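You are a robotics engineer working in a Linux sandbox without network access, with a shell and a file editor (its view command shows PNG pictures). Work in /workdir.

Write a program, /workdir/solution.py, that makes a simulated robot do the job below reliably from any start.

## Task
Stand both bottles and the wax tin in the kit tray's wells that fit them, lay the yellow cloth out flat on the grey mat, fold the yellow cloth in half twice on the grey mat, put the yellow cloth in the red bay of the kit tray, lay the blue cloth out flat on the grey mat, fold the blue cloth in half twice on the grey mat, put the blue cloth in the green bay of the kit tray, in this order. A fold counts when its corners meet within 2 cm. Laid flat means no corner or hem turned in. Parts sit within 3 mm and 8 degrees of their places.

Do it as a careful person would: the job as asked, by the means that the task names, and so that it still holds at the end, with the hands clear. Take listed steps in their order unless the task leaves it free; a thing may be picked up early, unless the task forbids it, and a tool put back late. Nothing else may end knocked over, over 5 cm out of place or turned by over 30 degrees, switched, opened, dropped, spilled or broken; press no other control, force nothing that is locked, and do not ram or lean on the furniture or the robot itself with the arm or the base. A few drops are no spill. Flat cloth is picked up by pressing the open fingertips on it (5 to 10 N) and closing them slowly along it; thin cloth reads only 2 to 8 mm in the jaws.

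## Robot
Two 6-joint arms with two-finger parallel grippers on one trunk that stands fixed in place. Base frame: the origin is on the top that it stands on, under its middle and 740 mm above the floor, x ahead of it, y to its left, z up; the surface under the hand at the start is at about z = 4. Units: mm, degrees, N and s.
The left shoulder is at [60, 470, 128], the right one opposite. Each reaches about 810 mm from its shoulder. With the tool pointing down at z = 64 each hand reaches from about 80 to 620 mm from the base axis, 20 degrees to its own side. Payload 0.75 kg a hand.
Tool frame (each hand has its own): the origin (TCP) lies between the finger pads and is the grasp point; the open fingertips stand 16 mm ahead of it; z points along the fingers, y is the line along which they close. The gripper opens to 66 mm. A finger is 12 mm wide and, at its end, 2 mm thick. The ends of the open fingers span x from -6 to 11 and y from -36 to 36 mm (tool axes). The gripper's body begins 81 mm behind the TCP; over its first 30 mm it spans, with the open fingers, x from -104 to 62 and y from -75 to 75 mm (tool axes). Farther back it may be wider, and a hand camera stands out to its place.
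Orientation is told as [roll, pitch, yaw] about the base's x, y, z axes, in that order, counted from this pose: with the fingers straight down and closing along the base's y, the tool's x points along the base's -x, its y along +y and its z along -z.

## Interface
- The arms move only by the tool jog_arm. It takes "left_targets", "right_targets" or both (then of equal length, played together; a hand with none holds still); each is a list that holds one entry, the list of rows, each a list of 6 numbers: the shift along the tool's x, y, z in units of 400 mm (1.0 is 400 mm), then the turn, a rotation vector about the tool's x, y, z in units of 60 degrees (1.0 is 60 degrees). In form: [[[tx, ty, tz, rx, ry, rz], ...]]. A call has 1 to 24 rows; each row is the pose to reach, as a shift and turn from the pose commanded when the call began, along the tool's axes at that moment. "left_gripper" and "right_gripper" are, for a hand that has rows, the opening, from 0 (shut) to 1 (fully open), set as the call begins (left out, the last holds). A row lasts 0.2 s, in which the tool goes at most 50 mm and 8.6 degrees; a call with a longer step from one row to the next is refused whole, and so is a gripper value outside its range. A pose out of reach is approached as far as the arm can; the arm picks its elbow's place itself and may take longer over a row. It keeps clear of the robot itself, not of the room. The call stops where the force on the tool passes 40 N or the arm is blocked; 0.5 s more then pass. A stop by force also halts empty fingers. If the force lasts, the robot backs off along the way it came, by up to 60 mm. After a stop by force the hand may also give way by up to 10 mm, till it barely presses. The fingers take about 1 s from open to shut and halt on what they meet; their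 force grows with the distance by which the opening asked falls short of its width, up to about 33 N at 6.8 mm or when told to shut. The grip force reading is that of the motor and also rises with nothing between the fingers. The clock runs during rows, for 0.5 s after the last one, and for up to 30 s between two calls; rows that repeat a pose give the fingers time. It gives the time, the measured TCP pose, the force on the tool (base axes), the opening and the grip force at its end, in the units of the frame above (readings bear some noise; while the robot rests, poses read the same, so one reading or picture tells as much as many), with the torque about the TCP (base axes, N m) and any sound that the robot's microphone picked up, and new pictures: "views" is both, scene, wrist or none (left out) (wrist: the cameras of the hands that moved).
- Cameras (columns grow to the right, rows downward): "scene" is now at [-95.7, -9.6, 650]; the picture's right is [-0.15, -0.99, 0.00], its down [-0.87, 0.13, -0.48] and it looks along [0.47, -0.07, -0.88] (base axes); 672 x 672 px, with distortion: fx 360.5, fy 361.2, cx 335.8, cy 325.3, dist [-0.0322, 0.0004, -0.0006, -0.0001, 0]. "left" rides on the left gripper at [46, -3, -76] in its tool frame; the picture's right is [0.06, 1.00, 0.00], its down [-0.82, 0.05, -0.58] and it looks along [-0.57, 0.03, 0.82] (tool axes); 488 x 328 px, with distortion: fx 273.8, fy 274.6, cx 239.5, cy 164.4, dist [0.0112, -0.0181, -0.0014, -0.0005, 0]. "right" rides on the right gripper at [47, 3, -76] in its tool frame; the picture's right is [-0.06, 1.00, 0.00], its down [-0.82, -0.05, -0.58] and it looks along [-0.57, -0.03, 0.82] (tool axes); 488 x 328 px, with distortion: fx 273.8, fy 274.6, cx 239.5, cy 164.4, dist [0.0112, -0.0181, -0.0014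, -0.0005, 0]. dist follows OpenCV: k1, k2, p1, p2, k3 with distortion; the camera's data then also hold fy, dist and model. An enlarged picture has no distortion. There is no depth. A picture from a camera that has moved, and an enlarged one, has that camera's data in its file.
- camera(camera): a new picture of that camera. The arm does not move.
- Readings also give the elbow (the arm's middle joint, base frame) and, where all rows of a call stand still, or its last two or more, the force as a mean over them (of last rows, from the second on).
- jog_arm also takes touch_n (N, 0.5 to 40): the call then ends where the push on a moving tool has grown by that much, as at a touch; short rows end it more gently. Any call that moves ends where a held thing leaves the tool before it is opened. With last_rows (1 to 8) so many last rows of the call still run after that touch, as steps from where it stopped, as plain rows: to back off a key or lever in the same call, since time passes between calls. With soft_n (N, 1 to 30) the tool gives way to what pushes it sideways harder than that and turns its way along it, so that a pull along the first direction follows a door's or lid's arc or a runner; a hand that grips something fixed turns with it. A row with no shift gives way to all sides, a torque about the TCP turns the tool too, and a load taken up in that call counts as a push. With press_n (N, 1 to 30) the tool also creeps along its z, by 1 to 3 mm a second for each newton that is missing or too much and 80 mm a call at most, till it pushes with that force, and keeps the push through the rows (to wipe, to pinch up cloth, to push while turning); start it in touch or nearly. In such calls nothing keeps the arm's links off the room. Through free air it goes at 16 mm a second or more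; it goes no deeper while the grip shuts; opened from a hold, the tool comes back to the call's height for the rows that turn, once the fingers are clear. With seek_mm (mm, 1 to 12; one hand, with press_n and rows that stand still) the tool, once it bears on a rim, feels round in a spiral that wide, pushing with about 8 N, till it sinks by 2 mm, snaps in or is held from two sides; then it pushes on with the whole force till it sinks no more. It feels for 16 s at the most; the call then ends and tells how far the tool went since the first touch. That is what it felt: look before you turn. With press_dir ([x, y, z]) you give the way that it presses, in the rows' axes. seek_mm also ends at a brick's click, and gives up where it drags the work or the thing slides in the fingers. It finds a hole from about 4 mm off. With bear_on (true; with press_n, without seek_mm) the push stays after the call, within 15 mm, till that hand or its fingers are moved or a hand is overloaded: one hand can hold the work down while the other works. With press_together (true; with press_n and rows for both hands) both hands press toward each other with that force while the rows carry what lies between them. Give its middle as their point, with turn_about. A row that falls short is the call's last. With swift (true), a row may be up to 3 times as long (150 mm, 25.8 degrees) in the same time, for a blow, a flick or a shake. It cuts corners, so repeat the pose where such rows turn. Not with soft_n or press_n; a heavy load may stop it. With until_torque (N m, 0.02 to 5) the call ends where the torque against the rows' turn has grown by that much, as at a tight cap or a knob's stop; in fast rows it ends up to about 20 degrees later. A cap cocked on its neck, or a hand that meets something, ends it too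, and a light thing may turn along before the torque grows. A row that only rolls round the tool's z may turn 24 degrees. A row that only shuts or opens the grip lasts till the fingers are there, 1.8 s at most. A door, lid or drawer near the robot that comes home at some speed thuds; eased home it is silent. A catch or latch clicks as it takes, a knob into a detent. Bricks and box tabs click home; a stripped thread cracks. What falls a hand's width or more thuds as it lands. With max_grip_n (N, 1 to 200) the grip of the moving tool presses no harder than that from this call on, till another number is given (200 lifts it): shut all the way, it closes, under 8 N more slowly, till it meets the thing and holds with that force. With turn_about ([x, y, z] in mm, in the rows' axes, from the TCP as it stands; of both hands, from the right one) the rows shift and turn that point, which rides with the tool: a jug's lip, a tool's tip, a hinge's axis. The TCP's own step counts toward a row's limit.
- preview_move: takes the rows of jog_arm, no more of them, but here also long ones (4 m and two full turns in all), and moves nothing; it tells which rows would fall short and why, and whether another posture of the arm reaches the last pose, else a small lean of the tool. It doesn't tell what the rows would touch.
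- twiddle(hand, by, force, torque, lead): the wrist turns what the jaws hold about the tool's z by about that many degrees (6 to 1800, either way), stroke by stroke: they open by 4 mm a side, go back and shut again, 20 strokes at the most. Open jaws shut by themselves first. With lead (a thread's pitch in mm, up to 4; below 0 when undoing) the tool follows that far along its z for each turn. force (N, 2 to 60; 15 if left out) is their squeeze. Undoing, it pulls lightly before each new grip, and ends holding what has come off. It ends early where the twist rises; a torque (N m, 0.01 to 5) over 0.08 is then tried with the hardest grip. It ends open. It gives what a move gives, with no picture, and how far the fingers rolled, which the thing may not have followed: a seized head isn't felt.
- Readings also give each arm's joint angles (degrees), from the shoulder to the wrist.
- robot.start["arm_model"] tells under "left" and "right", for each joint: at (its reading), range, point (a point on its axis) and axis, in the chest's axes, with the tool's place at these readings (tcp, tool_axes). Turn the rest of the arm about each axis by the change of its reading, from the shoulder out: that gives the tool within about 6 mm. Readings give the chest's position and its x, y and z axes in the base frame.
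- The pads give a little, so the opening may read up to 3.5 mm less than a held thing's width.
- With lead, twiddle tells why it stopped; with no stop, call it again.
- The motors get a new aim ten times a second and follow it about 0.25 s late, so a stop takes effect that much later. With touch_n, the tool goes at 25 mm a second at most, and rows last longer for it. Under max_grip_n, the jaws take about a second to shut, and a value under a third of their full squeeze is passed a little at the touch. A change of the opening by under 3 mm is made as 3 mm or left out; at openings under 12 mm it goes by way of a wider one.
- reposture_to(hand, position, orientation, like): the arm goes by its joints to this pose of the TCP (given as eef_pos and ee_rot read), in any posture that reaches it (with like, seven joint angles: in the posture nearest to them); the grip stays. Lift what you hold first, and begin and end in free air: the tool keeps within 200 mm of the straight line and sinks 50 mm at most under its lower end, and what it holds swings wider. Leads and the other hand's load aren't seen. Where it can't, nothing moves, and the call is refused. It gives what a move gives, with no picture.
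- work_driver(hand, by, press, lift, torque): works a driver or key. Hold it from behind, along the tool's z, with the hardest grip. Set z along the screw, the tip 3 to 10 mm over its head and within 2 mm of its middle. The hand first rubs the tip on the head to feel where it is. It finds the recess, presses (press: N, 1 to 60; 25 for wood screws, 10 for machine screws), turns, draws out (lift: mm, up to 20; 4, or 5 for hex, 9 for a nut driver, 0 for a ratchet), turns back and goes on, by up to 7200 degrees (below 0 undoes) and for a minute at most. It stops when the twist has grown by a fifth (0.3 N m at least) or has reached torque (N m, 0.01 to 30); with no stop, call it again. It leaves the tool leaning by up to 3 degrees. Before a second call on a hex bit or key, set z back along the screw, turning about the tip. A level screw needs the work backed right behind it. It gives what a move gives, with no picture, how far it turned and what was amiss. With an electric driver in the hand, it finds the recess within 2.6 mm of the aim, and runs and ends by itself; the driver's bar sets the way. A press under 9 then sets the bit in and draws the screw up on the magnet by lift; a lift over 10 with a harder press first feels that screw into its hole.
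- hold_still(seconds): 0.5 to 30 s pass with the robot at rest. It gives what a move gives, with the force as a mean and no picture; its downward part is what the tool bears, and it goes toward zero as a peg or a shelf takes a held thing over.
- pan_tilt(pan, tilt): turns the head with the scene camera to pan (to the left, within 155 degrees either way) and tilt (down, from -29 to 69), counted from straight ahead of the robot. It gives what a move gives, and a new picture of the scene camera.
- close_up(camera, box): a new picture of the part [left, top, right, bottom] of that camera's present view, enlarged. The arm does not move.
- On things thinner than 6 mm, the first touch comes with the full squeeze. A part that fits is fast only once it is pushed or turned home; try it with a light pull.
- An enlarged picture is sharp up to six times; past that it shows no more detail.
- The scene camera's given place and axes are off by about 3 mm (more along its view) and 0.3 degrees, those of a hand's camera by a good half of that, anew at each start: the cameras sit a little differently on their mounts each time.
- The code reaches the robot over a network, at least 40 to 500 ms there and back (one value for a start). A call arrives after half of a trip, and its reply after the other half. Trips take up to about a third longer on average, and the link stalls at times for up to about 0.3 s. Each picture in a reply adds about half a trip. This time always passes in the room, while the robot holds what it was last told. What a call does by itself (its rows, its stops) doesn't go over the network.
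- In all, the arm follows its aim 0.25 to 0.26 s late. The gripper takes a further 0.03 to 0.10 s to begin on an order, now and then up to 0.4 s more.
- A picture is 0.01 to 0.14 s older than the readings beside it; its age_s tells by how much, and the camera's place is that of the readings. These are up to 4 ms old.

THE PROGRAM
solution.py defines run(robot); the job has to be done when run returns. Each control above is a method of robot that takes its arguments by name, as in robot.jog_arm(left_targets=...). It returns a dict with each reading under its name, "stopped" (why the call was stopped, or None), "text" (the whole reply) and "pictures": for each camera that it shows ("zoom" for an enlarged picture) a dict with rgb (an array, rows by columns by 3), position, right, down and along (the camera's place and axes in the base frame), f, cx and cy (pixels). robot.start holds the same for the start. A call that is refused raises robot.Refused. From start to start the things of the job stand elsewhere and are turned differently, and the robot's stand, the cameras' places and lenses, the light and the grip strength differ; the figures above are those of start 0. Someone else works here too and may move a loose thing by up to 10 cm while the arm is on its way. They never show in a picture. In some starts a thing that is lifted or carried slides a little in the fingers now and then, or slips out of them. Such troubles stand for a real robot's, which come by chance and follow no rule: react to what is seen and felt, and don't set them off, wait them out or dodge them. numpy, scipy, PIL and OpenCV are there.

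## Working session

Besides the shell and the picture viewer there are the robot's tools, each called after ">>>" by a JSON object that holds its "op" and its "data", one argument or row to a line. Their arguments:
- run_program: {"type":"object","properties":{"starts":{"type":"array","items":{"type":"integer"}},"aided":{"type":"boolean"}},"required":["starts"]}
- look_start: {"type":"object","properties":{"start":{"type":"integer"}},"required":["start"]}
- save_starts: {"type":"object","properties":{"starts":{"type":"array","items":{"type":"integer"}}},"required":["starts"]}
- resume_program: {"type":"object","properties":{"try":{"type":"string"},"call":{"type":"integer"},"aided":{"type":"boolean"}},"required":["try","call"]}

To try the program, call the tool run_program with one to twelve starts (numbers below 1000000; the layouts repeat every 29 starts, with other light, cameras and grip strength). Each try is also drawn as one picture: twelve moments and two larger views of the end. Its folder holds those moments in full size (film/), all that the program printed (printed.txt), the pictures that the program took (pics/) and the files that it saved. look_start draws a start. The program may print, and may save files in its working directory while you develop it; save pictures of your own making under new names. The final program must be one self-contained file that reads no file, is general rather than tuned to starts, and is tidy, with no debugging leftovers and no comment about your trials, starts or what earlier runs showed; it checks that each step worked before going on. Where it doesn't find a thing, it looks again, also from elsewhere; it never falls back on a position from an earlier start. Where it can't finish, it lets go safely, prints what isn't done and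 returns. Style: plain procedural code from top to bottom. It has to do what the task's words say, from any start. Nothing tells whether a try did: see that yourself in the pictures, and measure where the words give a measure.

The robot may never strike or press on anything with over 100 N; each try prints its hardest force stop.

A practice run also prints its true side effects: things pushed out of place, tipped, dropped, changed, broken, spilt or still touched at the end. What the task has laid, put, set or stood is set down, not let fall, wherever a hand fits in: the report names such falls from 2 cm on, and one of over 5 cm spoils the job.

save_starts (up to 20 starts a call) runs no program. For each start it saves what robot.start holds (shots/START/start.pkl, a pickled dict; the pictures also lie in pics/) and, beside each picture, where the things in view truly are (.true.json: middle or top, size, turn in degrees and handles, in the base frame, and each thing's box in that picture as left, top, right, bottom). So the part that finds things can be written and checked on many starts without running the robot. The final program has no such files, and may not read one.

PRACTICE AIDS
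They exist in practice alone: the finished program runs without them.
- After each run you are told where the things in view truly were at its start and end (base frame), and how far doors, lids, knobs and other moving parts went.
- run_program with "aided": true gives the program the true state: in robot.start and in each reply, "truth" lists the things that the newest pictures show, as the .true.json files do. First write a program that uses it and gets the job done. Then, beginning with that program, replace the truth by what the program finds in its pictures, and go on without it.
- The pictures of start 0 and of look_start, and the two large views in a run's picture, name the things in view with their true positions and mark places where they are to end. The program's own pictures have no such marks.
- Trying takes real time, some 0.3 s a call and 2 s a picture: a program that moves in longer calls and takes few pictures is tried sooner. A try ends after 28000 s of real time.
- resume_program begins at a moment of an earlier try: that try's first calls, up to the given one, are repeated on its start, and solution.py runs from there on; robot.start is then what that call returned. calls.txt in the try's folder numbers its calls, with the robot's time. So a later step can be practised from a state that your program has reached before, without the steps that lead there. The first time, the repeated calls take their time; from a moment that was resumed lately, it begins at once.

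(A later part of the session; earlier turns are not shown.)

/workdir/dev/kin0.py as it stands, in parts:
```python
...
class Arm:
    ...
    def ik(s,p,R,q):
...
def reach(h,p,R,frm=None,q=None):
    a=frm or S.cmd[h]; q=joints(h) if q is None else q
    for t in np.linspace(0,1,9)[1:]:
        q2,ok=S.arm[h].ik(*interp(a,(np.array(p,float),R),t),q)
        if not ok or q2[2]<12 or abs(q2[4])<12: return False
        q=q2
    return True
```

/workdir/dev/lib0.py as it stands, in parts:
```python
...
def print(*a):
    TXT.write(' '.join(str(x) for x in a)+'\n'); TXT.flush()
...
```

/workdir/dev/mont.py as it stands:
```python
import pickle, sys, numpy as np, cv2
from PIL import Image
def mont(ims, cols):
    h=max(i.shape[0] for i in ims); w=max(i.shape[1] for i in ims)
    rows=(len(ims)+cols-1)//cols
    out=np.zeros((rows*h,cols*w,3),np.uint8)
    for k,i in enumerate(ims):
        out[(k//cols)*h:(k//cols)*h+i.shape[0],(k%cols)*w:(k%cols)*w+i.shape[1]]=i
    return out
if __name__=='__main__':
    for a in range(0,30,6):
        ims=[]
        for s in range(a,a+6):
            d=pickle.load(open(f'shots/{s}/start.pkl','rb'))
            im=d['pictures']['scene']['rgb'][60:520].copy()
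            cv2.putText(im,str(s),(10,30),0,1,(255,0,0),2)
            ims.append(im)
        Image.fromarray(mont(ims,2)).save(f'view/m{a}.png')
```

```bash
cd /workdir; cat > dev/t5.py <<'E'
import pickle,sys,glob,numpy as np
from scipy.spatial.transform import Rotation as Rot
import matplotlib; 
E
python3 -c "import matplotlib" ; cat > dev/t5.py <<'E'
import pickle,sys,glob,numpy as np,cv2
from scipy.spatial.transform import Rotation as Rot
exec(open('dev/kin0.py').read())
R0=np.diag([-1.,1.,-1.])
def rot(rpy): return Rot.from_euler('xyz',rpy,degrees=True).as_matrix()@R0
im=np.full((600,1200,3),255,np.uint8)
for j in range(6):
    x0,y0=(j%3)*400+200,(j//3)*300+150
    cv2.line(im,(x0-190,y0),(x0+190,y0),(0,0,0));cv2.line(im,(x0,y0-140),(x0,y0+140),(0,0,0))
    for v in(-1,-.5,.5,1): cv2.line(im,(x0-190,int(y0-v*100)),(x0+190,int(y0-v*100)),(220,220,220))
for n,f in enumerate(sorted(glob.glob('runs/008_*/log.pkl'))):
    L=pickle.load(open(f,'rb'))
    for h in('left','right'):
        A=Arm(L[0],h); last=L[1]
        for d in L:
            if d['tag']=='cal' and h in d['pictures']:
                q=np.array(d[h+'_joint angles'])[J]
                qc,_=A.ik(*d['cmd'][h],q)
                a,b=last['cmd'][h],d['cmd'][h]; N=max(np.linalg.norm(a[0]-b[0])/40,np.degrees(Rot.from_matrix(a[1]@b[1].T).magnitude())/8); t=1-1/np.ceil(N)
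                qp,_=A.ik(a[0]+(b[0]-a[0])*t,Rot.from_rotvec(Rot.from_matrix(b[1]@a[1].T).as_rotvec()*t).as_matrix()@a[1],qc)
                last=d
                for j in range(6):
                    x0,y0=(j%3)*400+200,(j//3)*300+150
                    cv2.circle(im,(int(x0+np.clip((qc-qp)[j]*20,-190,190)),int(y0-np.clip((qc-q)[j]*100,-140,140))),2,[(255,0,0),(0,160,0),(0,0,255),(200,0,200),(0,160,200),(0,0,0)][n],-1)
cv2.imwrite('view/a.png',im)
E
python3 dev/t5.py
```

```text
Traceback (most recent call last):
  File "<string>", line 1, in <module>
    import matplotlib
ModuleNotFoundError: No module named 'matplotlib'
```

View /workdir/view/a.png

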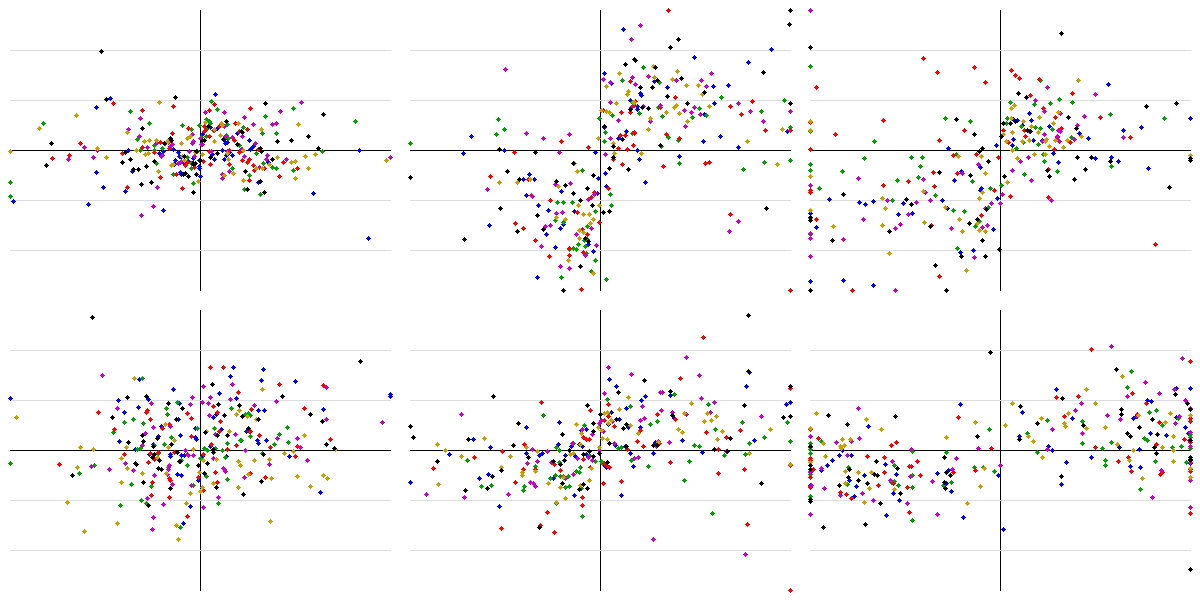

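```bash
mkdir -p /workdir/src; cd /workdir; cat > src/p1_base.py <<'E'
"""Stock the care kit: stand the bottles and the tin in their wells, then spread, fold and stow both cloths.

Lengths are in mm and angles in degrees. A hand's pose is [x, y, z, yaw, lean x, lean y]: the place of the
TCP, the heading that its camera faces, and the way that the fingers lean from straight down.
"""
import cv2
import numpy as np
from scipy.optimize import least_squares
from scipy.spatial.transform import Rotation

HANDS = ("left", "right")
SIDE = {"left": 1.0, "right": -1.0}
FINGERS_DOWN = np.diag([-1.0, 1.0, -1.0])
REAL_JOINTS = [0, 1, 3, 4, 5, 6]
FULL_GAP = 66.0
TIP = 16.0

state = {}


class GiveUp(Exception):
    """A step cannot be finished."""


# ---------------------------------------------------------------- geometry

def wrap(angle, period=360.0):
    return (angle + period / 2) % period - period / 2


def unit(vector):
    return np.asarray(vector, float) / max(np.linalg.norm(vector), 1e-9)


def heading(vector):
    return np.degrees(np.arctan2(vector[1], vector[0]))


def toward(angle):
    return np.array([np.cos(np.radians(angle)), np.sin(np.radians(angle))])


def distance(a, b):
    return np.linalg.norm(np.asarray(a, float)[:2] - np.asarray(b, float)[:2])


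def turn_y(angle):
    c, s = toward(angle)
    return np.array([[c, 0, s], [0, 1, 0], [-s, 0, c]])


def turn_z(angle):
    c, s = toward(angle)
    return np.array([[c, -s, 0], [s, c, 0], [0, 0, 1]])


def turn_by(vector):
    return Rotation.from_rotvec(np.radians(vector)).as_matrix()


def pose(place, z, yaw=0.0, lean=(0.0, 0.0)):
    return np.array([place[0], place[1], z, yaw, lean[0], lean[1]], float)


def shifted(p, by):
    return p + np.r_[by, np.zeros(6 - len(by))]


def at_height(p, z):
    return np.r_[p[:2], z, p[3:]]


def axes_of(p):
    return turn_by([p[5], -p[4], 0]) @ turn_z(p[3]) @ FINGERS_DOWN


# ---------------------------------------------------------------- kinematics

def arm_from_model(start, hand):
    """Link lengths of an arm. Its errors (joint zeros, seat, camera mount) are found by calibrate_hand."""
    model = start["arm_model"][hand]
    points = np.array(model["point"])
    upper = points[3] - points[1]
    return {"shoulder": points[1] + start["chest position"],
            "upper": np.linalg.norm(upper),
            "crook": np.degrees(np.arccos(upper[2] / np.linalg.norm(upper))) - abs(model["at"][1])
            if model["at"][1] >= 0 else
            np.degrees(np.arctan2(upper[:2] @ toward(-SIDE[hand] * model["at"][0]), upper[2])) - model["at"][1],
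            "fore": np.linalg.norm(points[5] - points[3]),
            "hand": np.linalg.norm(np.array(model["tcp"]) - points[5]),
            "range": np.array(model["range"])[REAL_JOINTS],
            "errors": np.zeros(17)}


def forward(hand, q):
    """Place and axes of the tool that the joint angles q stand for."""
    arm, s = state["arm"][hand], -SIDE[hand]
    waist = turn_z(s * q[0])
    fore = waist @ turn_y(q[1] + q[2])
    axes = fore @ turn_z(s * q[3]) @ turn_y(q[4]) @ turn_z(s * q[5])
    elbow = arm["shoulder"] + arm["upper"] * (waist @ turn_y(q[1] + arm["crook"]))[:, 2]
    return elbow + arm["fore"] * fore[:, 2] + arm["hand"] * axes[:, 2], axes


def inverse(hand, place, axes):
    """Joint angles (elbow up) for a tool pose, and by how much the wrist is within the arm's reach."""
    arm, s = state["arm"][hand], -SIDE[hand]
    wrist = place - arm["hand"] * axes[:, 2] - arm["shoulder"]
    a, b, far = arm["upper"], arm["fore"], np.linalg.norm(wrist)
    slope = np.degrees(np.arccos(wrist[2] / far))
    upper = slope - np.degrees(np.arccos(np.clip((a * a + far * far - b * b) / (2 * a * far), -1, 1)))
    fore = slope + np.degrees(np.arccos(np.clip((b * b + far * far - a * a) / (2 * b * far), -1, 1)))
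    rest = (turn_z(heading(wrist)) @ turn_y(fore)).T @ axes
    q = [s * heading(wrist), upper - arm["crook"], fore - upper + arm["crook"], s * heading(rest[:, 2]),
         np.degrees(np.arccos(np.clip(rest[2, 2], -1, 1))), s * heading([-rest[2, 0], rest[2, 1]])]
    return np.array(q), a + b - far


def true_tool(hand, q, errors=None):
    """Where the tool truly is when the joints read q."""
    arm = state["arm"][hand]
    errors = arm["errors"] if errors is None else errors
    place, axes = forward(hand, q + errors[:6])
    seat = turn_by([errors[9], errors[10], 0])
    return arm["shoulder"] + errors[6:9] + seat @ (place - arm["shoulder"]), seat @ axes


def joints_for(hand, p):
    """The joint readings at which the tool truly has the pose p, and the reach that is left."""
    arm = state["arm"][hand]
    errors = arm["errors"]
    seat = turn_by([errors[9], errors[10], 0])
    place = arm["shoulder"] + seat.T @ (p[:3] - arm["shoulder"] - errors[6:9])
    q, spare = inverse(hand, place, seat.T @ axes_of(p))
    return q - errors[:6], spare


def reachable(hand, p, spare=10.0):
    q, left_over = joints_for(hand, p)
    limits = state["arm"][hand]["range"]
    return bool(left_over > spare and q[4] > 14 and abs(q[3]) < 95
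                and np.all(q > limits[:, 0] + 4) and np.all(q < limits[:, 1] - 4))


def outward(hand, place):
    """Heading from the hand's shoulder to a place."""
    return heading(np.asarray(place)[:2] - state["arm"][hand]["shoulder"][:2])


def read_tool(hand):
    reply = state["reply"]
    axes = Rotation.from_euler("xyz", reply[hand + "_ee_rot"], degrees=True).as_matrix() @ FINGERS_DOWN
    return np.array(reply[hand + "_eef_pos"], float), axes


def read_joints(hand):
    return inverse(hand, *read_tool(hand))[0]


def where(hand):
    """The hand's true pose now."""
    place, axes = true_tool(hand, read_joints(hand))
    lean = unit(axes[:2, 2]) * np.degrees(np.arccos(np.clip(-axes[2, 2], -1, 1)))
    upright = turn_by([-lean[1], lean[0], 0]) @ axes
    out = outward(hand, place)
    return np.r_[place, out + wrap(heading(-upright[:, 0]) - out), lean]


def gap(hand):
    return state["reply"][hand + "_finger_gap"]


# ---------------------------------------------------------------- motion

def resync(hand):
    """Count the next rows from where the hand has got to."""
    state["command"][hand] = read_tool(hand)
    state["aim"][hand] = where(hand)


def follow(paths, gaps=None, **options):
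    """Play one pose a row for each hand in paths. Returns why the robot stopped early, or None."""
    views = options.pop("views", None)
    count = len(next(iter(paths.values())))
    for first in range(0, count, 24):
        order, goals = dict(options), {}
        for hand, path in paths.items():
            place, axes = state["command"][hand]
            goals[hand] = [forward(hand, joints_for(hand, p)[0]) for p in path[first:first + 24]]
            order[hand + "_targets"] = [[
                np.r_[axes.T @ (to - place) / 400, Rotation.from_matrix(axes.T @ turn).as_rotvec(degrees=True) / 60]
                .round(6).tolist() for to, turn in goals[hand]]]
            if gaps and hand in gaps:
                order[hand + "_gripper"] = float(np.clip(gaps[hand] / FULL_GAP, 0, 1))
        if views and first + 24 >= count:
            order["views"] = views
        state["reply"] = state["robot"].jog_arm(**order)
        for hand, path in paths.items():
            state["command"][hand] = goals[hand][-1]
            state["aim"][hand] = np.array(path[first:first + 24][-1], float)
            if state["reply"]["stopped"] or "press_n" in options or "soft_n" in options:
                resync(hand)
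        if state["reply"]["stopped"]:
            return state["reply"]["stopped"]
    return None


def rows_between(a, b, pace):
    turn = Rotation.from_matrix(axes_of(a).T @ axes_of(b)).magnitude()
    turn = max(np.degrees(turn), np.hypot(b[3] - a[3], np.linalg.norm(b[4:] - a[4:])))
    return max(1, int(np.ceil(max(np.linalg.norm(b[:3] - a[:3]) / pace, turn / 6.5))))


def move(routes, pace=40.0, rest=0, gaps=None, **options):
    """Take each hand along straight lines through its poses, pace mm a row; the hands keep in step."""
    routes = {hand: np.vstack([state["aim"][hand], route]) for hand, route in routes.items()}
    paths = {hand: [] for hand in routes}
    for leg in range(len(next(iter(routes.values()))) - 1):
        rows = max(rows_between(route[leg], route[leg + 1], pace) for route in routes.values())
        for hand, route in routes.items():
            paths[hand] += list(np.linspace(route[leg], route[leg + 1], rows + 1)[1:])
    return follow({hand: path + path[-1:] * rest for hand, path in paths.items()}, gaps, **options)


def stay(hands, rows, gaps=None, **options):
    return follow({hand: [state["aim"][hand]] * rows for hand in hands}, gaps, **options)
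E
python3 - <<'E'
s=open('/workdir/src/p1_base.py').read()
a=s.index('            "crook"'); b=s.index('            "fore"')
s=s[:a]+'''            "crook": heading([upper[2], upper[:2] @ toward(-SIDE[hand] * model["at"][0])]) - model["at"][1],
'''+s[b:]
open('/workdir/src/p1_base.py','w').write(s)
E
cat > src/p2_sight.py <<'E'


# ---------------------------------------------------------------- cameras

def project(camera, points):
    offset = np.asarray(points, float) - camera["position"]
    depth = np.maximum(offset @ camera["along"], 1.0)
    x, y = offset @ camera["right"] / depth, offset @ camera["down"] / depth
    if "dist" in camera:
        k1, k2, p1, p2, k3 = camera["dist"]
        r = np.minimum(x * x + y * y, 2.5)
        swell = 1 + r * (k1 + r * (k2 + r * k3))
        x, y = (x * swell + 2 * p1 * x * y + p2 * (r + 2 * x * x),
                y * swell + 2 * p2 * x * y + p1 * (r + 2 * y * y))
    return np.stack([camera["cx"] + camera["f"] * x, camera["cy"] + camera.get("fy", camera["f"]) * y], -1)


def rays(camera, pixels):
    pixels = np.asarray(pixels, float)
    lens = np.array([[camera["f"], 0, camera["cx"]], [0, camera.get("fy", camera["f"]), camera["cy"]], [0, 0, 1]])
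    flat = cv2.undistortPoints(pixels.reshape(-1, 1, 2), lens, np.asarray(camera.get("dist", np.zeros(5)), float))
    flat = flat.reshape(pixels.shape)
    return flat[..., :1] * camera["right"] + flat[..., 1:] * camera["down"] + camera["along"]


def on_plane(camera, pixels, z):
    """The points at height z that the pixels show."""
    way = rays(camera, pixels)
    return camera["position"] + way * ((z - camera["position"][2]) / way[..., 2])[..., None]


def sample(image, pixels, method=cv2.INTER_LINEAR):
    pixels = np.clip(pixels, -1e4, 1e4).astype(np.float32)
    return cv2.remap(image, pixels[..., 0], pixels[..., 1], method)


def grid(low, high, z, step):
    """Points of a level rectangle: rows run along x, columns along y."""
    x, y = np.meshgrid(np.arange(low[0], high[0], step), np.arange(low[1], high[1], step), indexing="ij")
    return np.stack([x, y, np.full(x.shape, float(z))], -1)


def nudged(camera, by):
    """The camera shifted by by[:3] and turned by by[3:]."""
    turn = turn_by(by[3:6])
    return dict(camera, position=camera["position"] + by[:3], **{k: turn @ camera[k] for k in ("right", "down", "along")})


def scene_picture():
    return nudged(state["robot"].camera(camera="scene")["pictures"]["scene"], state["scene error"])


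def scene_zoom(points, margin=12):
    """An enlarged scene picture that shows all these points."""
    pixels = project(state["scene"], points).reshape(-1, 2)
    size = min(max(np.ptp(pixels, axis=0).max() + 2 * margin, 112), 660)
    corner = np.clip((pixels.min(0) + pixels.max(0) - size) / 2, 0, 671 - size)
    box = [int(v) for v in np.r_[corner, corner + size]]
    return nudged(state["robot"].close_up(camera="scene", box=box)["pictures"]["zoom"], state["scene error"])


def hand_view(hand, picture):
    """A hand camera's picture, with the joint readings and the camera's nominal place in the tool."""
    place, axes = read_tool(hand)
    mount = dict(picture, position=axes.T @ (picture["position"] - place),
                 **{k: axes.T @ picture[k] for k in ("right", "down", "along")})
    return {"hand": hand, "joints": read_joints(hand), "mount": mount}


def view_camera(view, errors=None):
    """The true camera of a hand view."""
    errors = state["arm"][view["hand"]]["errors"] if errors is None else errors
    place, axes = true_tool(view["hand"], view["joints"], errors)
    mount = nudged(view["mount"], errors[11:17])
    return dict(mount, position=place + axes @ mount["position"],
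                **{k: axes @ mount[k] for k in ("right", "down", "along")})


def finger_mask(view):
    """The pixels of a hand view that its open fingers may hide."""
    mount = view["mount"]
    mask = np.zeros(mount["rgb"].shape[:2], np.uint8)
    for side in (-1, 1):
        outline = [[10, 30, 20], [-10, 30, 20], [-24, 30, -40], [-40, 30, -62], [-30, 90, -70], [10, 75, -22]]
        cv2.fillPoly(mask, [project(mount, np.array(outline) * [1, side, 1]).astype(np.int32)], 1)
    return mask


# ---------------------------------------------------------------- colours

GREY, WOOD, RED, GREEN = 1, 2, 3, 4


def balanced(camera):
    """The picture without its colour cast, and its hue (degrees), saturation and value."""
    image = cv2.GaussianBlur(camera["rgb"].astype(np.float32), (0, 0), 0.6) + 1
    some = image[::4, ::4].reshape(-1, 3)
    top = some.max(1)
    greys = some[(top - some.min(1) < 0.25 * top) & (top > 45) & (top < 245)]
    if len(greys) > 100:
        cast = np.median(greys / greys.mean(1, keepdims=True), 0) / [0.99, 0.99, 1.02]
        image = image / cast.astype(np.float32)
    return image, *cv2.split(cv2.cvtColor(image / 255, cv2.COLOR_RGB2HSV))


def materials(camera):
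    image, hue, saturation, value = balanced(camera)
    labels = np.zeros(hue.shape, np.uint8)
    labels[saturation < 0.28] = GREY
    labels[(hue > 15) & (hue < 40) & (saturation > 0.3) & (value > 0.2)] = WOOD
    labels[((hue > 330) | (hue < 5)) & (saturation > 0.3) & (value > 0.15)] = RED
    labels[(hue > 110) & (hue < 175) & (saturation > 0.2) & (value > 0.15)] = GREEN
    return image, labels


def biggest(mask):
    count, labels, stats, _ = cv2.connectedComponentsWithStats(mask.astype(np.uint8))
    return labels == 1 + stats[1:, cv2.CC_STAT_AREA].argmax() if count > 1 else np.zeros(mask.shape, bool)


def opened(mask, size):
    disc = cv2.getStructuringElement(cv2.MORPH_ELLIPSE, (size, size))
    return cv2.morphologyEx(mask.astype(np.uint8), cv2.MORPH_OPEN, disc) > 0


# ---------------------------------------------------------------- the mat and the tray as landmarks

MAT_SIZE, MAT_TOP = 330.0, 4.0
TRAY_SIZE, TRAY_TOP, TRAY_FLOOR = (360.0, 256.0), 23.0, 5.0
BAY_SIZE = (171.0, 177.0)
BAYS = {RED: (-88.5, 33.5), GREEN: (88.5, 33.5)}
EDGE_CONTRAST = {GREY: (0.33, 0.33, 0.33), WOOD: (1, 0, -1), RED: (0, 1, -0.6), GREEN: (1, -0.8, 0)}


def box_edges(middle, size, top, foot, material, hollow=False):
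    """Points round a box or a recess. Each is x, y, the way out of the solid, top, foot and material."""
    corners = np.array([[1, 1], [-1, 1], [-1, -1], [1, -1], [1, 1]]) * np.array(size) / 2 + middle
    points = []
    for a, b in zip(corners[:-1], corners[1:]):
        along, margin = unit(b - a), 18 if hollow else 8
        out = np.array([along[1], -along[0]]) * (-1 if hollow else 1)
        for p in np.linspace(a + margin * along, b - margin * along, int(distance(a, b) / 9)):
            points.append([*p, *out, top, foot, material])
    return np.array(points)


MAT_EDGES = box_edges((0, 0), (MAT_SIZE, MAT_SIZE), MAT_TOP, 0, GREY)
TRAY_EDGES = np.vstack([box_edges((0, 0), TRAY_SIZE, TRAY_TOP, 0, WOOD)]
                       + [box_edges(BAYS[felt], BAY_SIZE, TRAY_TOP, TRAY_FLOOR, felt, True) for felt in BAYS])


def placed(points, spot):
    """Points given in the frame of a thing that lies at spot (x, y, turn)."""
    return np.asarray(points, float) @ turn_z(spot[2])[:2, :2].T + spot[:2]


def landmarks(mat, tray):
    return np.vstack([np.c_[placed(edges[:, :2], spot), placed(edges[:, 2:4], [0, 0, spot[2]]), edges[:, 4:]]
                      for edges, spot in ((MAT_EDGES, mat), (TRAY_EDGES, tray))])


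def outline_points(edges, camera):
    """Where the colour changes at each edge point: at the foot if the wall faces the camera, else at the top."""
    facing = ((camera["position"][:2] - edges[:, :2]) * edges[:, 2:4]).sum(1) > 0
    return np.c_[edges[:, :2], np.where(facing, edges[:, 5], edges[:, 4])]


def find_edges(camera, image, labels, edges, width, hidden=None):
    """Look for each edge point within width pixels. Returns those found, their pixels and their normals."""
    points = outline_points(edges, camera)
    out = np.c_[edges[:, 2:4], np.zeros(len(edges))]
    pixels = project(camera, points)
    along = project(camera, points + np.cross(out, [0, 0, 1])) - pixels
    normals = np.c_[along[:, 1], -along[:, 0]] / (np.linalg.norm(along, axis=1)[:, None] + 1e-9)
    normals *= np.sign((normals * (project(camera, points + out) - pixels)).sum(1))[:, None]
    steps = np.arange(-width - 3, width + 3.01, 0.5)
    probes = pixels[:, None] + steps[None, :, None] * normals[:, None]
    visible = np.ones(labels.shape, np.uint8) if hidden is None else 1 - hidden
    seen = sample(cv2.erode(visible, np.ones((3, 3)), borderValue=0), probes, cv2.INTER_NEAREST) > 0
    colours, kinds = sample(image, probes), sample(labels, probes, cv2.INTER_NEAREST)
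    material = edges[:, 6].astype(int)[:, None]
    level = (colours * np.array([EDGE_CONTRAST[m] for m in material[:, 0]])[:, None]).sum(2)
    drop = level[:, 5:-7] - level[:, 7:-5]
    inner, outer = kinds[:, 1:-11], kinds[:, 11:-1]
    fits = np.select([material == GREY, material == WOOD],
                     [(inner == GREY) & (outer == GREY) & (level[:, 1:-11] > 1.3 * level[:, 11:-1]),
                      (inner == WOOD) & (outer <= GREY)], (inner == WOOD) & (outer == material))
    score = np.where(fits & seen[:, :-12] & seen[:, 12:], drop, 0)
    row, best = np.arange(len(edges)), score.argmax(1).clip(1, score.shape[1] - 2)
    before, peak, after = drop[row, best - 1], drop[row, best], drop[row, best + 1]
    offset = steps[6:-6][best] + 0.25 * (before - after) / np.minimum(before - 2 * peak + after, -1e-6)
    sight = points - camera["position"]
    found = ((score[row, best] > 4) & (peak >= before) & (peak >= after)
             & (sight @ camera["along"] > 0.55 * np.linalg.norm(sight, axis=1)))
    return found, (pixels + normals * offset[:, None])[found], normals[found]


def fit_landmarks(pictures, model, guess, spread, widths):
    """Fit the numbers that model turns into (cameras, edges) so that the edges match the pictures.

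    pictures holds (image, labels, hidden) for each camera, spread how far each number may be from its guess.
    Returns the numbers and the count of edge points that agree with them.
    """
    numbers, spread = np.r_[guess, 0.0], np.r_[spread, 0.3]
    for width in widths:
        cameras, edges = model(numbers)
        matches = [find_edges(camera, image, labels, edges, width, hidden)
                   for camera, (image, labels, hidden) in zip(cameras, pictures)]
        scale = max(0.4, width / 8)

        def misfit(x):
            cameras, edges = model(x)
            miss = np.concatenate([((project(camera, outline_points(edges[found], camera)) - pixels) * normals).sum(1)
                                   for camera, (found, pixels, normals) in zip(cameras, matches)]) + x[-1]
            return np.r_[np.sign(miss) * np.sqrt(np.log1p((miss / scale) ** 2)) / 3, (x - np.r_[guess, 0]) / spread]

        fit = least_squares(misfit, numbers, x_scale=spread, max_nfev=12)
        numbers = fit.x
    return numbers[:-1], int((np.abs(fit.fun[:-len(numbers)]) < 0.4).sum())


def rough_landmarks(camera):
    """Places of the mat and the tray from their colours alone, or None."""
    image, labels = materials(camera)
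    points = grid((40, -700), (720, 450), MAT_TOP, 2.0)
    pixels = project(camera, points)
    kinds, light = sample(labels, pixels, cv2.INTER_NEAREST), sample(image, pixels).mean(2)
    bays = [points[biggest(opened(kinds == felt, 5))][:, :2] for felt in (RED, GREEN)]
    table = np.median(light[kinds == GREY])
    bright = biggest(opened((kinds == GREY) & (light > 1.45 * table), 15))
    if min(len(bays[0]), len(bays[1])) < 2500 or bright.sum() < 12000:
        return None
    middle, _, turn = cv2.minAreaRect(points[bright][:, :2].astype(np.float32))
    red, green = bays[0].mean(0), bays[1].mean(0)
    tray_turn = heading(green - red)
    tray = placed([0, -BAYS[RED][1]], np.r_[(red + green) / 2, tray_turn])
    return np.r_[middle, wrap(turn, 90)], np.r_[tray, tray_turn]


def square_of(spot, size, z):
    corners = placed(np.array([[1, 1], [-1, 1], [-1, -1], [1, -1]]) * np.array(size) / 2, spot)
    return np.c_[corners, np.full(4, z)]


def survey():
    """Aim the head, find the mat and the tray, and level the scene camera on them."""
    state["scene error"] = np.zeros(6)
    for pan, tilt in ((-8, 50), (-20, 56), (5, 45)):
        state["reply"] = state["robot"].pan_tilt(pan=pan, tilt=tilt)
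        state["scene"] = state["reply"]["pictures"]["scene"]
        rough = rough_landmarks(state["scene"])
        if rough is None:
            continue
        cameras = [scene_zoom(square_of(rough[0], (MAT_SIZE, MAT_SIZE), 0)), scene_zoom(square_of(rough[1], TRAY_SIZE, 0))]
        numbers, agreeing = fit_landmarks(
            [(*materials(camera), None) for camera in cameras],
            lambda x: ([nudged(camera, x[:6]) for camera in cameras], landmarks(x[6:9], x[9:12])),
            np.r_[np.zeros(6), rough[0], rough[1]], [2, 2, 4, 0.3, 0.3, 0.2, 30, 30, 10, 30, 30, 10], (40, 16, 6, 3))
        if agreeing > 200:
            state["scene error"], state["mat"], state["tray"] = numbers[:6], numbers[6:9], numbers[9:12]
            state["scene"] = nudged(state["scene"], numbers[:6])
            return
    raise GiveUp("the mat and the kit tray were not found")


# ---------------------------------------------------------------- calibration of the hands

ERROR_SPREAD = np.r_[1.0, 1.0, 1.5, 4.0, 3.0, 3.0, 7.0, 7.0, 3.0, 0.2, 0.2, 2.0, 2.0, 2.0, 0.2, 0.2, 0.2]


def gazing(hand, target, yaw, slant, far, roll=0.0):
    """A pose whose camera faces yaw and sees target from far away, slant degrees from straight down."""
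    lean = (slant - 35) * toward(yaw) + roll * toward(yaw + 90)
    p = pose((0, 0), 0, yaw, lean)
    mount = state["mount"][hand]
    axes = axes_of(p)
    look = unit(mount["along"] - 0.15 * mount["down"])
    p[:3] = np.asarray(target, float) - far * axes @ look - axes @ mount["position"]
    out = outward(hand, p)
    p[3] = out + wrap(yaw - out)
    return p


def calibration_poses(hand):
    """Views of the mat and the tray from all sides that the hand can reach."""
    mat, tray = np.r_[state["mat"][:2], 0], np.r_[state["tray"][:2], 0]
    if hand == "left":
        wishes = [(mat, 40, 10, 400), (mat + [60, 40, 0], 0, 35, 380), (mat, -50, 30, 420),
                  (mat + [0, -130, 0], -90, 45, 370), (mat + [-90, -60, 0], -130, 20, 340), (mat + [-40, 40, 0], -175, 8, 380)]
    else:
        wishes = [(tray + [0, -40, 0], -50, 15, 300), (tray + [70, -30, 0], 0, 35, 270), (tray + [-50, -30, 0], 60, 20, 280),
                  (mat + [60, -100, 0], 45, 40, 360), (mat + [-40, -80, 0], 100, 25, 370), (tray + [-20, 40, 0], 160, 10, 330)]
    poses = []
    for target, yaw, slant, far in wishes:
        options = [gazing(hand, target, yaw, slant + more, far - less, roll)
                   for less in (0, 40, 80) for more in (0, 10, -10, 20)
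                   for roll in (0, 12 * np.sin(np.radians(outward(hand, target) - yaw)),
                                28 * np.sin(np.radians(outward(hand, target) - yaw)))]
        poses += [p for p in options if p[2] > 165 and reachable(hand, p, 20)][:1]
    return poses


def fit_hand(hand, widths):
    views, edges = state["views"][hand], landmarks(state["mat"], state["tray"])
    start = state["arm"][hand]["errors"]
    errors, agreeing = fit_landmarks(
        [(*materials(view["mount"]), finger_mask(view)) for view in views],
        lambda x: ([view_camera(view, x) for view in views], edges), np.zeros(17), ERROR_SPREAD, widths)
    return errors, agreeing
E
cat > dev/load.py <<'E'
import pickle,glob,os,sys,numpy as np,cv2
np.set_printoptions(linewidth=200,suppress=True,precision=2)
def src(*names):
    return ''.join(open(f).read() for f in sorted(glob.glob('/workdir/src/p*.py')) if not names or os.path.basename(f)[:2] in names)
from mont import mont
def show(ims,cols,name='a',scale=1):
    im=mont(ims,cols)
    if scale!=1: im=cv2.resize(im,None,fx=scale,fy=scale,interpolation=cv2.INTER_AREA)
    cv2.imwrite(f'/workdir/view/{name}.png',im[...,::-1])
E
cat > dev/t6.py <<'E'
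from load import *
exec(src())
import time
ims=[]
for f in sorted(glob.glob('runs/008_*/log.pkl')):
    L=pickle.load(open(f,'rb')); T={t['name']:t for d in L[:5] for t in d['truth']}
    state['arm']={h:arm_from_model(L[0],h) for h in HANDS}; state['reply']=L[0]
    if not ims: print(state['arm']['left'], read_joints('left'), L[0]['left_joint angles'], read_joints('right'), L[0]['right_joint angles'],where('left'),where('right'))
    sc=L[2]['pictures']['scene']; rough=rough_landmarks(sc)
    cameras=[L[3]['pictures']['zoom'],L[4]['pictures']['zoom']]; t=time.time()
    numbers, agreeing = fit_landmarks(
            [(*materials(camera), None) for camera in cameras],
            lambda x: ([nudged(camera, x[:6]) for camera in cameras], landmarks(x[6:9], x[9:12])),
            np.r_[np.zeros(6), rough[0], rough[1]], [2, 2, 4, 0.3, 0.3, 0.2, 30, 30, 10, 30, 30, 10], (40, 16, 6, 3))
    print(f,rough,T['grey mat']['top'],T['kit tray']['centre'],'\n  ',numbers,agreeing,time.time()-t)
    state['mat'],state['tray']=numbers[6:9],numbers[9:12]
    state['views']={};state['mount']={}
    for h in HANDS:
        V=[]
        for d in L:
            if d['tag']=='cal' and h in d['pictures']:
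                state['reply']=d; V.append(hand_view(h,d['pictures'][h]))
        state['mount'][h]=V[0]['mount']
        state['views'][h]=V; e,n=fit_hand(h,(40,20,8,4,3)); print('  ',h,e,n,len(calibration_poses(h)))
        tests=[joints_for(h,pose((x,SIDE[h]*y),20,0))[0] for x,y in((250,150),(500,200),(300,400))]
        for k in range(3):
            t=time.time()
            state['views'][h]=V[k*7:k*7+7]; e2,n=fit_hand(h,(40,20,8,4,3))
            print('       ',n,*[true_tool(h,q,e2)[0]-true_tool(h,q,e)[0] for q in tests],round(time.time()-t,1))
        im=V[0]['mount']['rgb'].copy(); im[finger_mask(V[0])>0]//=2; im[finger_mask(V[0])>0,0]+=80; ims.append(im)
show(ims[:4],2)
E
python3 dev/t6.py
```

```text
{'shoulder': array([ 60. , 469.9, 127.9]), 'upper': np.float64(305.89254649304553), 'crook': np.float64(11.216044018519987), 'fore': np.float64(300.04348018245616), 'hand': np.float64(199.83172921235507), 'range': array([[-175.,  175.],
       [-104.,   70.],
       [   2.,  178.],
       [-175.,  175.],
       [-105.,  126.],
       [-175.,  175.]]), 'errors': array([0., 0., 0., 0., 0., 0., 0., 0., 0., 0., 0., 0., 0., 0., 0., 0., 0.])} [ 54.76  30.92  48.25   0.02 101.83  54.46] [54.7, 30.9, 0.0, 48.3, 0.1, 101.9, 54.4] [ 0.18 -3.77 99.14 -0.1  85.53  0.09] [0.2, -3.8, 0.0, 99.2, -0.1, 85.5, 0.1] [346.4  64.4 211.3  -0.3  -0.6   0.8] [ 395.3 -469.4  203.4    0.1   -0.9   -0.1]
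runs/008_start1/log.pkl (array([399.65,  -1.58,   0.4 ]), array([ 419.26, -326.31,    0.51])) [395.0, -10.0, 4.0] [405.0, -330.0, 12.0] 
   [   0.06   -0.01   -1.72   -0.07    0.12    0.    397.33   -3.53    0.44  408.63 -323.28    0.41] 738 0.6531624794006348
   left [ 0.81  0.22 -0.01 -4.31  0.73  0.4   2.5  -0.3  -0.93  0.34 -0.22 -1.83 -0.8   0.43 -0.14 -0.1   0.  ] 2363 6
        671 [ 0.   -0.69 -1.31] [-0.33  0.6  -2.11] [-1.43 -0.51 -2.09] 2.8
        604 [-0.1  -0.18  0.64] [-0.33 -0.33  0.46] [-0.39 -0.44  0.28] 2.8
        740 [-0.61 -0.5   0.67] [-0.72 -0.56 -0.4 ] [-0.55 -0.51  0.59] 3.4
   right [ 0.56 -0.31  0.19 -0.51  0.   -0.54  5.91  5.2  -0.95 -0.02  0.03  0.55  2.8   1.42 -0.06 -0.08 -0.03] 2767 6
        819 [-0.04 -0.63  0.19] [-0.03 -0.17  0.51] [-0.09 -0.31 -0.17] 6.1
        849 [0.06 0.3  0.23] [ 0.05 -0.13 -0.33] [-0.26  0.13  0.14] 5.2
        726 [ 0.25  0.24 -0.53] [ 0.15 -0.27 -0.17] [ 0.01  0.07 -0.22] 3.1
runs/008_start2/log.pkl (array([398.,  -1.,   0.]), array([ 414.5 , -323.84,    0.26])) [395.0, -10.0, 4.0] [405.0, -330.0, 12.0] 
   [   0.02    0.02   -1.3    -0.3    -0.08    0.    399.64   -5.14    0.11  408.49 -325.12    0.05] 734 2.806662082672119
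   left [ 0.41 -0.03  0.16 -0.78 -1.13  0.11  3.85  5.76 -0.11  0.05  0.05 -0.49  0.08 -1.56 -0.12 -0.13 -0.  ] 2629 6
        672 [ 0.04 -0.08 -0.13] [-0.11  0.03 -0.58] [-0.66 -0.23 -0.89] 3.5
        873 [-0.22  0.22 -0.23] [-0.11  0.28  0.  ] [-0.02  0.34 -0.12] 3.0
        542 [ 0.25 -1.01 -0.53] [ 0.04  0.18 -0.79] [-0.08 -0.47 -0.76] 3.2
   right [-0.57 -0.15  0.14  1.39  1.49  0.49  9.56  4.53  0.46  0.16  0.09 -0.7  -0.39  1.29 -0.11 -0.17  0.01] 2900 6
        855 [0.15 0.51 0.16] [0.22 0.06 0.34] [0.46 0.06 0.24] 5.2
        873 [ 0.97  0.18 -0.93] [ 0.7  -0.59 -0.84] [ 0.61  0.02 -1.13] 4.7
        684 [-0.29 -0.61 -0.25] [-0.04  0.27  1.05] [-0.06 -0.17 -0.85] 4.4
runs/008_start3/log.pkl (array([391., -65.,   0.]), array([ 409.78, -390.16,    0.35])) [395.0, -60.0, 4.0] [405.0, -380.0, 12.0] 
   [   0.01   -0.08   -2.67    0.51   -0.28   -0.    394.84  -59.16    0.01  403.39 -378.97    0.01] 754 0.5795972347259521
   left [  1.8    0.47  -0.8   -5.24  -2.74   2.21 -11.22  -0.11   1.     0.31   0.18  -3.    -0.2    1.72   0.01   0.08  -0.01] 2468 6
        727 [-0.01  0.46  0.13] [-0.25  1.24 -0.02] [-0.84  0.62  0.14] 3.4
        784 [ 1.13  0.01 -1.35] [ 1.05 -1.03 -1.16] [ 0.81 -0.9  -1.65] 3.2
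        564 [ 0.1  -1.42 -2.38] [-0.05 -0.48 -2.61] [ 0.26 -0.78 -2.53] 3.8
   right [-0.4  -0.78  0.    0.73 -0.31 -3.26 -3.49  1.23 -0.97  0.15  0.72  1.44 -1.2  -0.96  0.09  0.29 -0.  ] 2966 6
        793 [ 0.1  -1.15  0.54] [ 0.22 -0.68  1.49] [ 0.7  -0.96  1.36] 6.2
        878 [-0.3  -0.56 -0.63] [-0.35 -0.06 -0.2 ] [-0.07 -0.24 -0.36] 7.6
        724 [-0.22 -0.61 -1.29] [-0.17  0.1  -0.13] [-0.12 -0.19 -0.93] 8.5
runs/008_start4/log.pkl (array([395., -15.,   0.]), array([ 411.76, -338.83,    0.09])) [395.0, -10.0, 4.0] [405.0, -330.0, 12.0] 
   [   0.02   -0.03   -2.18    0.13   -0.15   -0.    397.72  -13.82   -0.23  404.99 -333.76   -0.23] 726 0.9820611476898193
   left [ 1.22  0.37  0.1  -2.86  0.93  0.14  9.99 -4.46  0.35  0.17 -0.34  1.26  0.59 -1.66  0.11  0.01 -0.01] 2687 6
        814 [ 0.17 -0.04  0.37] [ 0.16  0.32 -0.05] [0.25 0.22 0.1 ] 2.8
        789 [-0.58 -0.85 -0.21] [-0.8   0.11 -0.58] [-1.51 -0.61 -0.35] 6.2
        768 [0.43 0.58 0.74] [ 0.61 -0.07  0.41] [0.9  0.34 0.86] 4.5
   right [-0.44  0.01  0.11  0.54 -1.48 -4.77 -4.54 -2.17 -0.84 -0.03 -0.24 -2.55 -0.9   1.11 -0.2   0.03 -0.02] 3214 6
        951 [ 0.14  0.18 -0.83] [ 0.21 -0.02 -0.96] [ 0.49 -0.13 -1.11] 4.9
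        806 [-0.06  0.31  0.1 ] [-0.12  0.04 -0.15] [-0.33  0.25  0.22] 5.5
        1044 [0.09 0.13 0.39] [ 0.11  0.17 -0.17] [0.24 0.09 0.16] 3.1
runs/008_start6/log.pkl (array([396.,  -5.,   0.]), array([ 413.46, -329.2 ,    0.16])) [395.0, -10.0, 4.0] [405.0, -330.0, 12.0] 
   [   0.05    0.      1.15   -0.1     0.19    0.    394.98   -7.46    0.02  403.68 -327.32   -0.03] 740 1.8581302165985107
   left [-0.08 -0.46 -0.18  0.57  0.45 -1.5   1.29  4.69  0.44  0.08  0.62 -1.3   3.07 -1.89  0.09 -0.   -0.02] 3077 6
        866 [ 0.14  0.47 -0.17] [-0.05  0.   -0.44] [0.26 0.04 0.39] 3.0
        914 [-0.31 -0.66 -1.38] [-0.48  0.49 -1.69] [-0.65 -0.1  -1.51] 5.4
        888 [ 0.49  0.27 -0.47] [ 0.54 -0.77  0.03] [ 1.21 -0.2   0.1 ] 4.7
   right [-0.31 -0.57  0.03  0.56 -0.97  3.55 -5.63  4.01  0.24 -0.01  0.5  -1.21 -1.04  0.29 -0.08  0.04  0.02] 3608 6
        903 [ 0.28 -0.36 -0.34] [ 0.15 -0.26 -0.24] [-0.35  0.07 -0.18] 3.8
        949 [ 0.19  0.15 -1.04] [ 0.14  0.02 -0.99] [ 0.68 -0.08 -0.76] 3.4
        1036 [-0.23 -0.3   0.04] [-0.18  0.01  0.27] [ 0.19 -0.26  0.07] 3.9
runs/008_start7/log.pkl (array([349., -62.,   0.]), array([ 365.55, -386.98,    0.5 ])) [345.0, -60.0, 4.0] [355.0, -380.0, 12.0] 
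   [   0.04   -0.04   -1.69    0.17    0.     -0.    348.16  -60.33    0.04  357.22 -380.22    0.06] 749 0.7929325103759766
   left [-0.66 -0.32  0.1   1.93  1.24  0.43  9.66  0.77 -0.02 -0.07  0.38  2.23  0.43 -0.86 -0.11  0.04 -0.  ] 3464 6
        763 [ 0.2  -0.56  0.56] [ 0.32 -0.14  1.31] [ 0.98 -0.01  1.3 ] 3.4
        876 [-0.27 -0.03  0.33] [-0.45  0.53  0.18] [-0.71  0.06  0.4 ] 2.5
        1210 [-0.66  0.24  0.41] [-0.78  0.66  0.46] [-1.48  0.22  0.26] 2.9
   right [ 1.38 -0.31  0.23 -4.28  1.39 -0.54  8.73  3.5  -0.77 -0.37  0.02  0.04 -0.75 -1.9   0.06  0.02  0.  ] 2508 6
        647 [-0.06  2.12 -0.24] [-0.33 -0.51 -1.53] [-0.09  0.34 -0.93] 2.7
        802 [ 0.07 -0.38  0.1 ] [ 0.15 -0.43  0.45] [ 0.4  -0.49  0.09] 3.1
        768 [-0.32 -0.27  0.66] [-0.26  0.2   0.63] [-0.37 -0.01  0.59] 2.8
```

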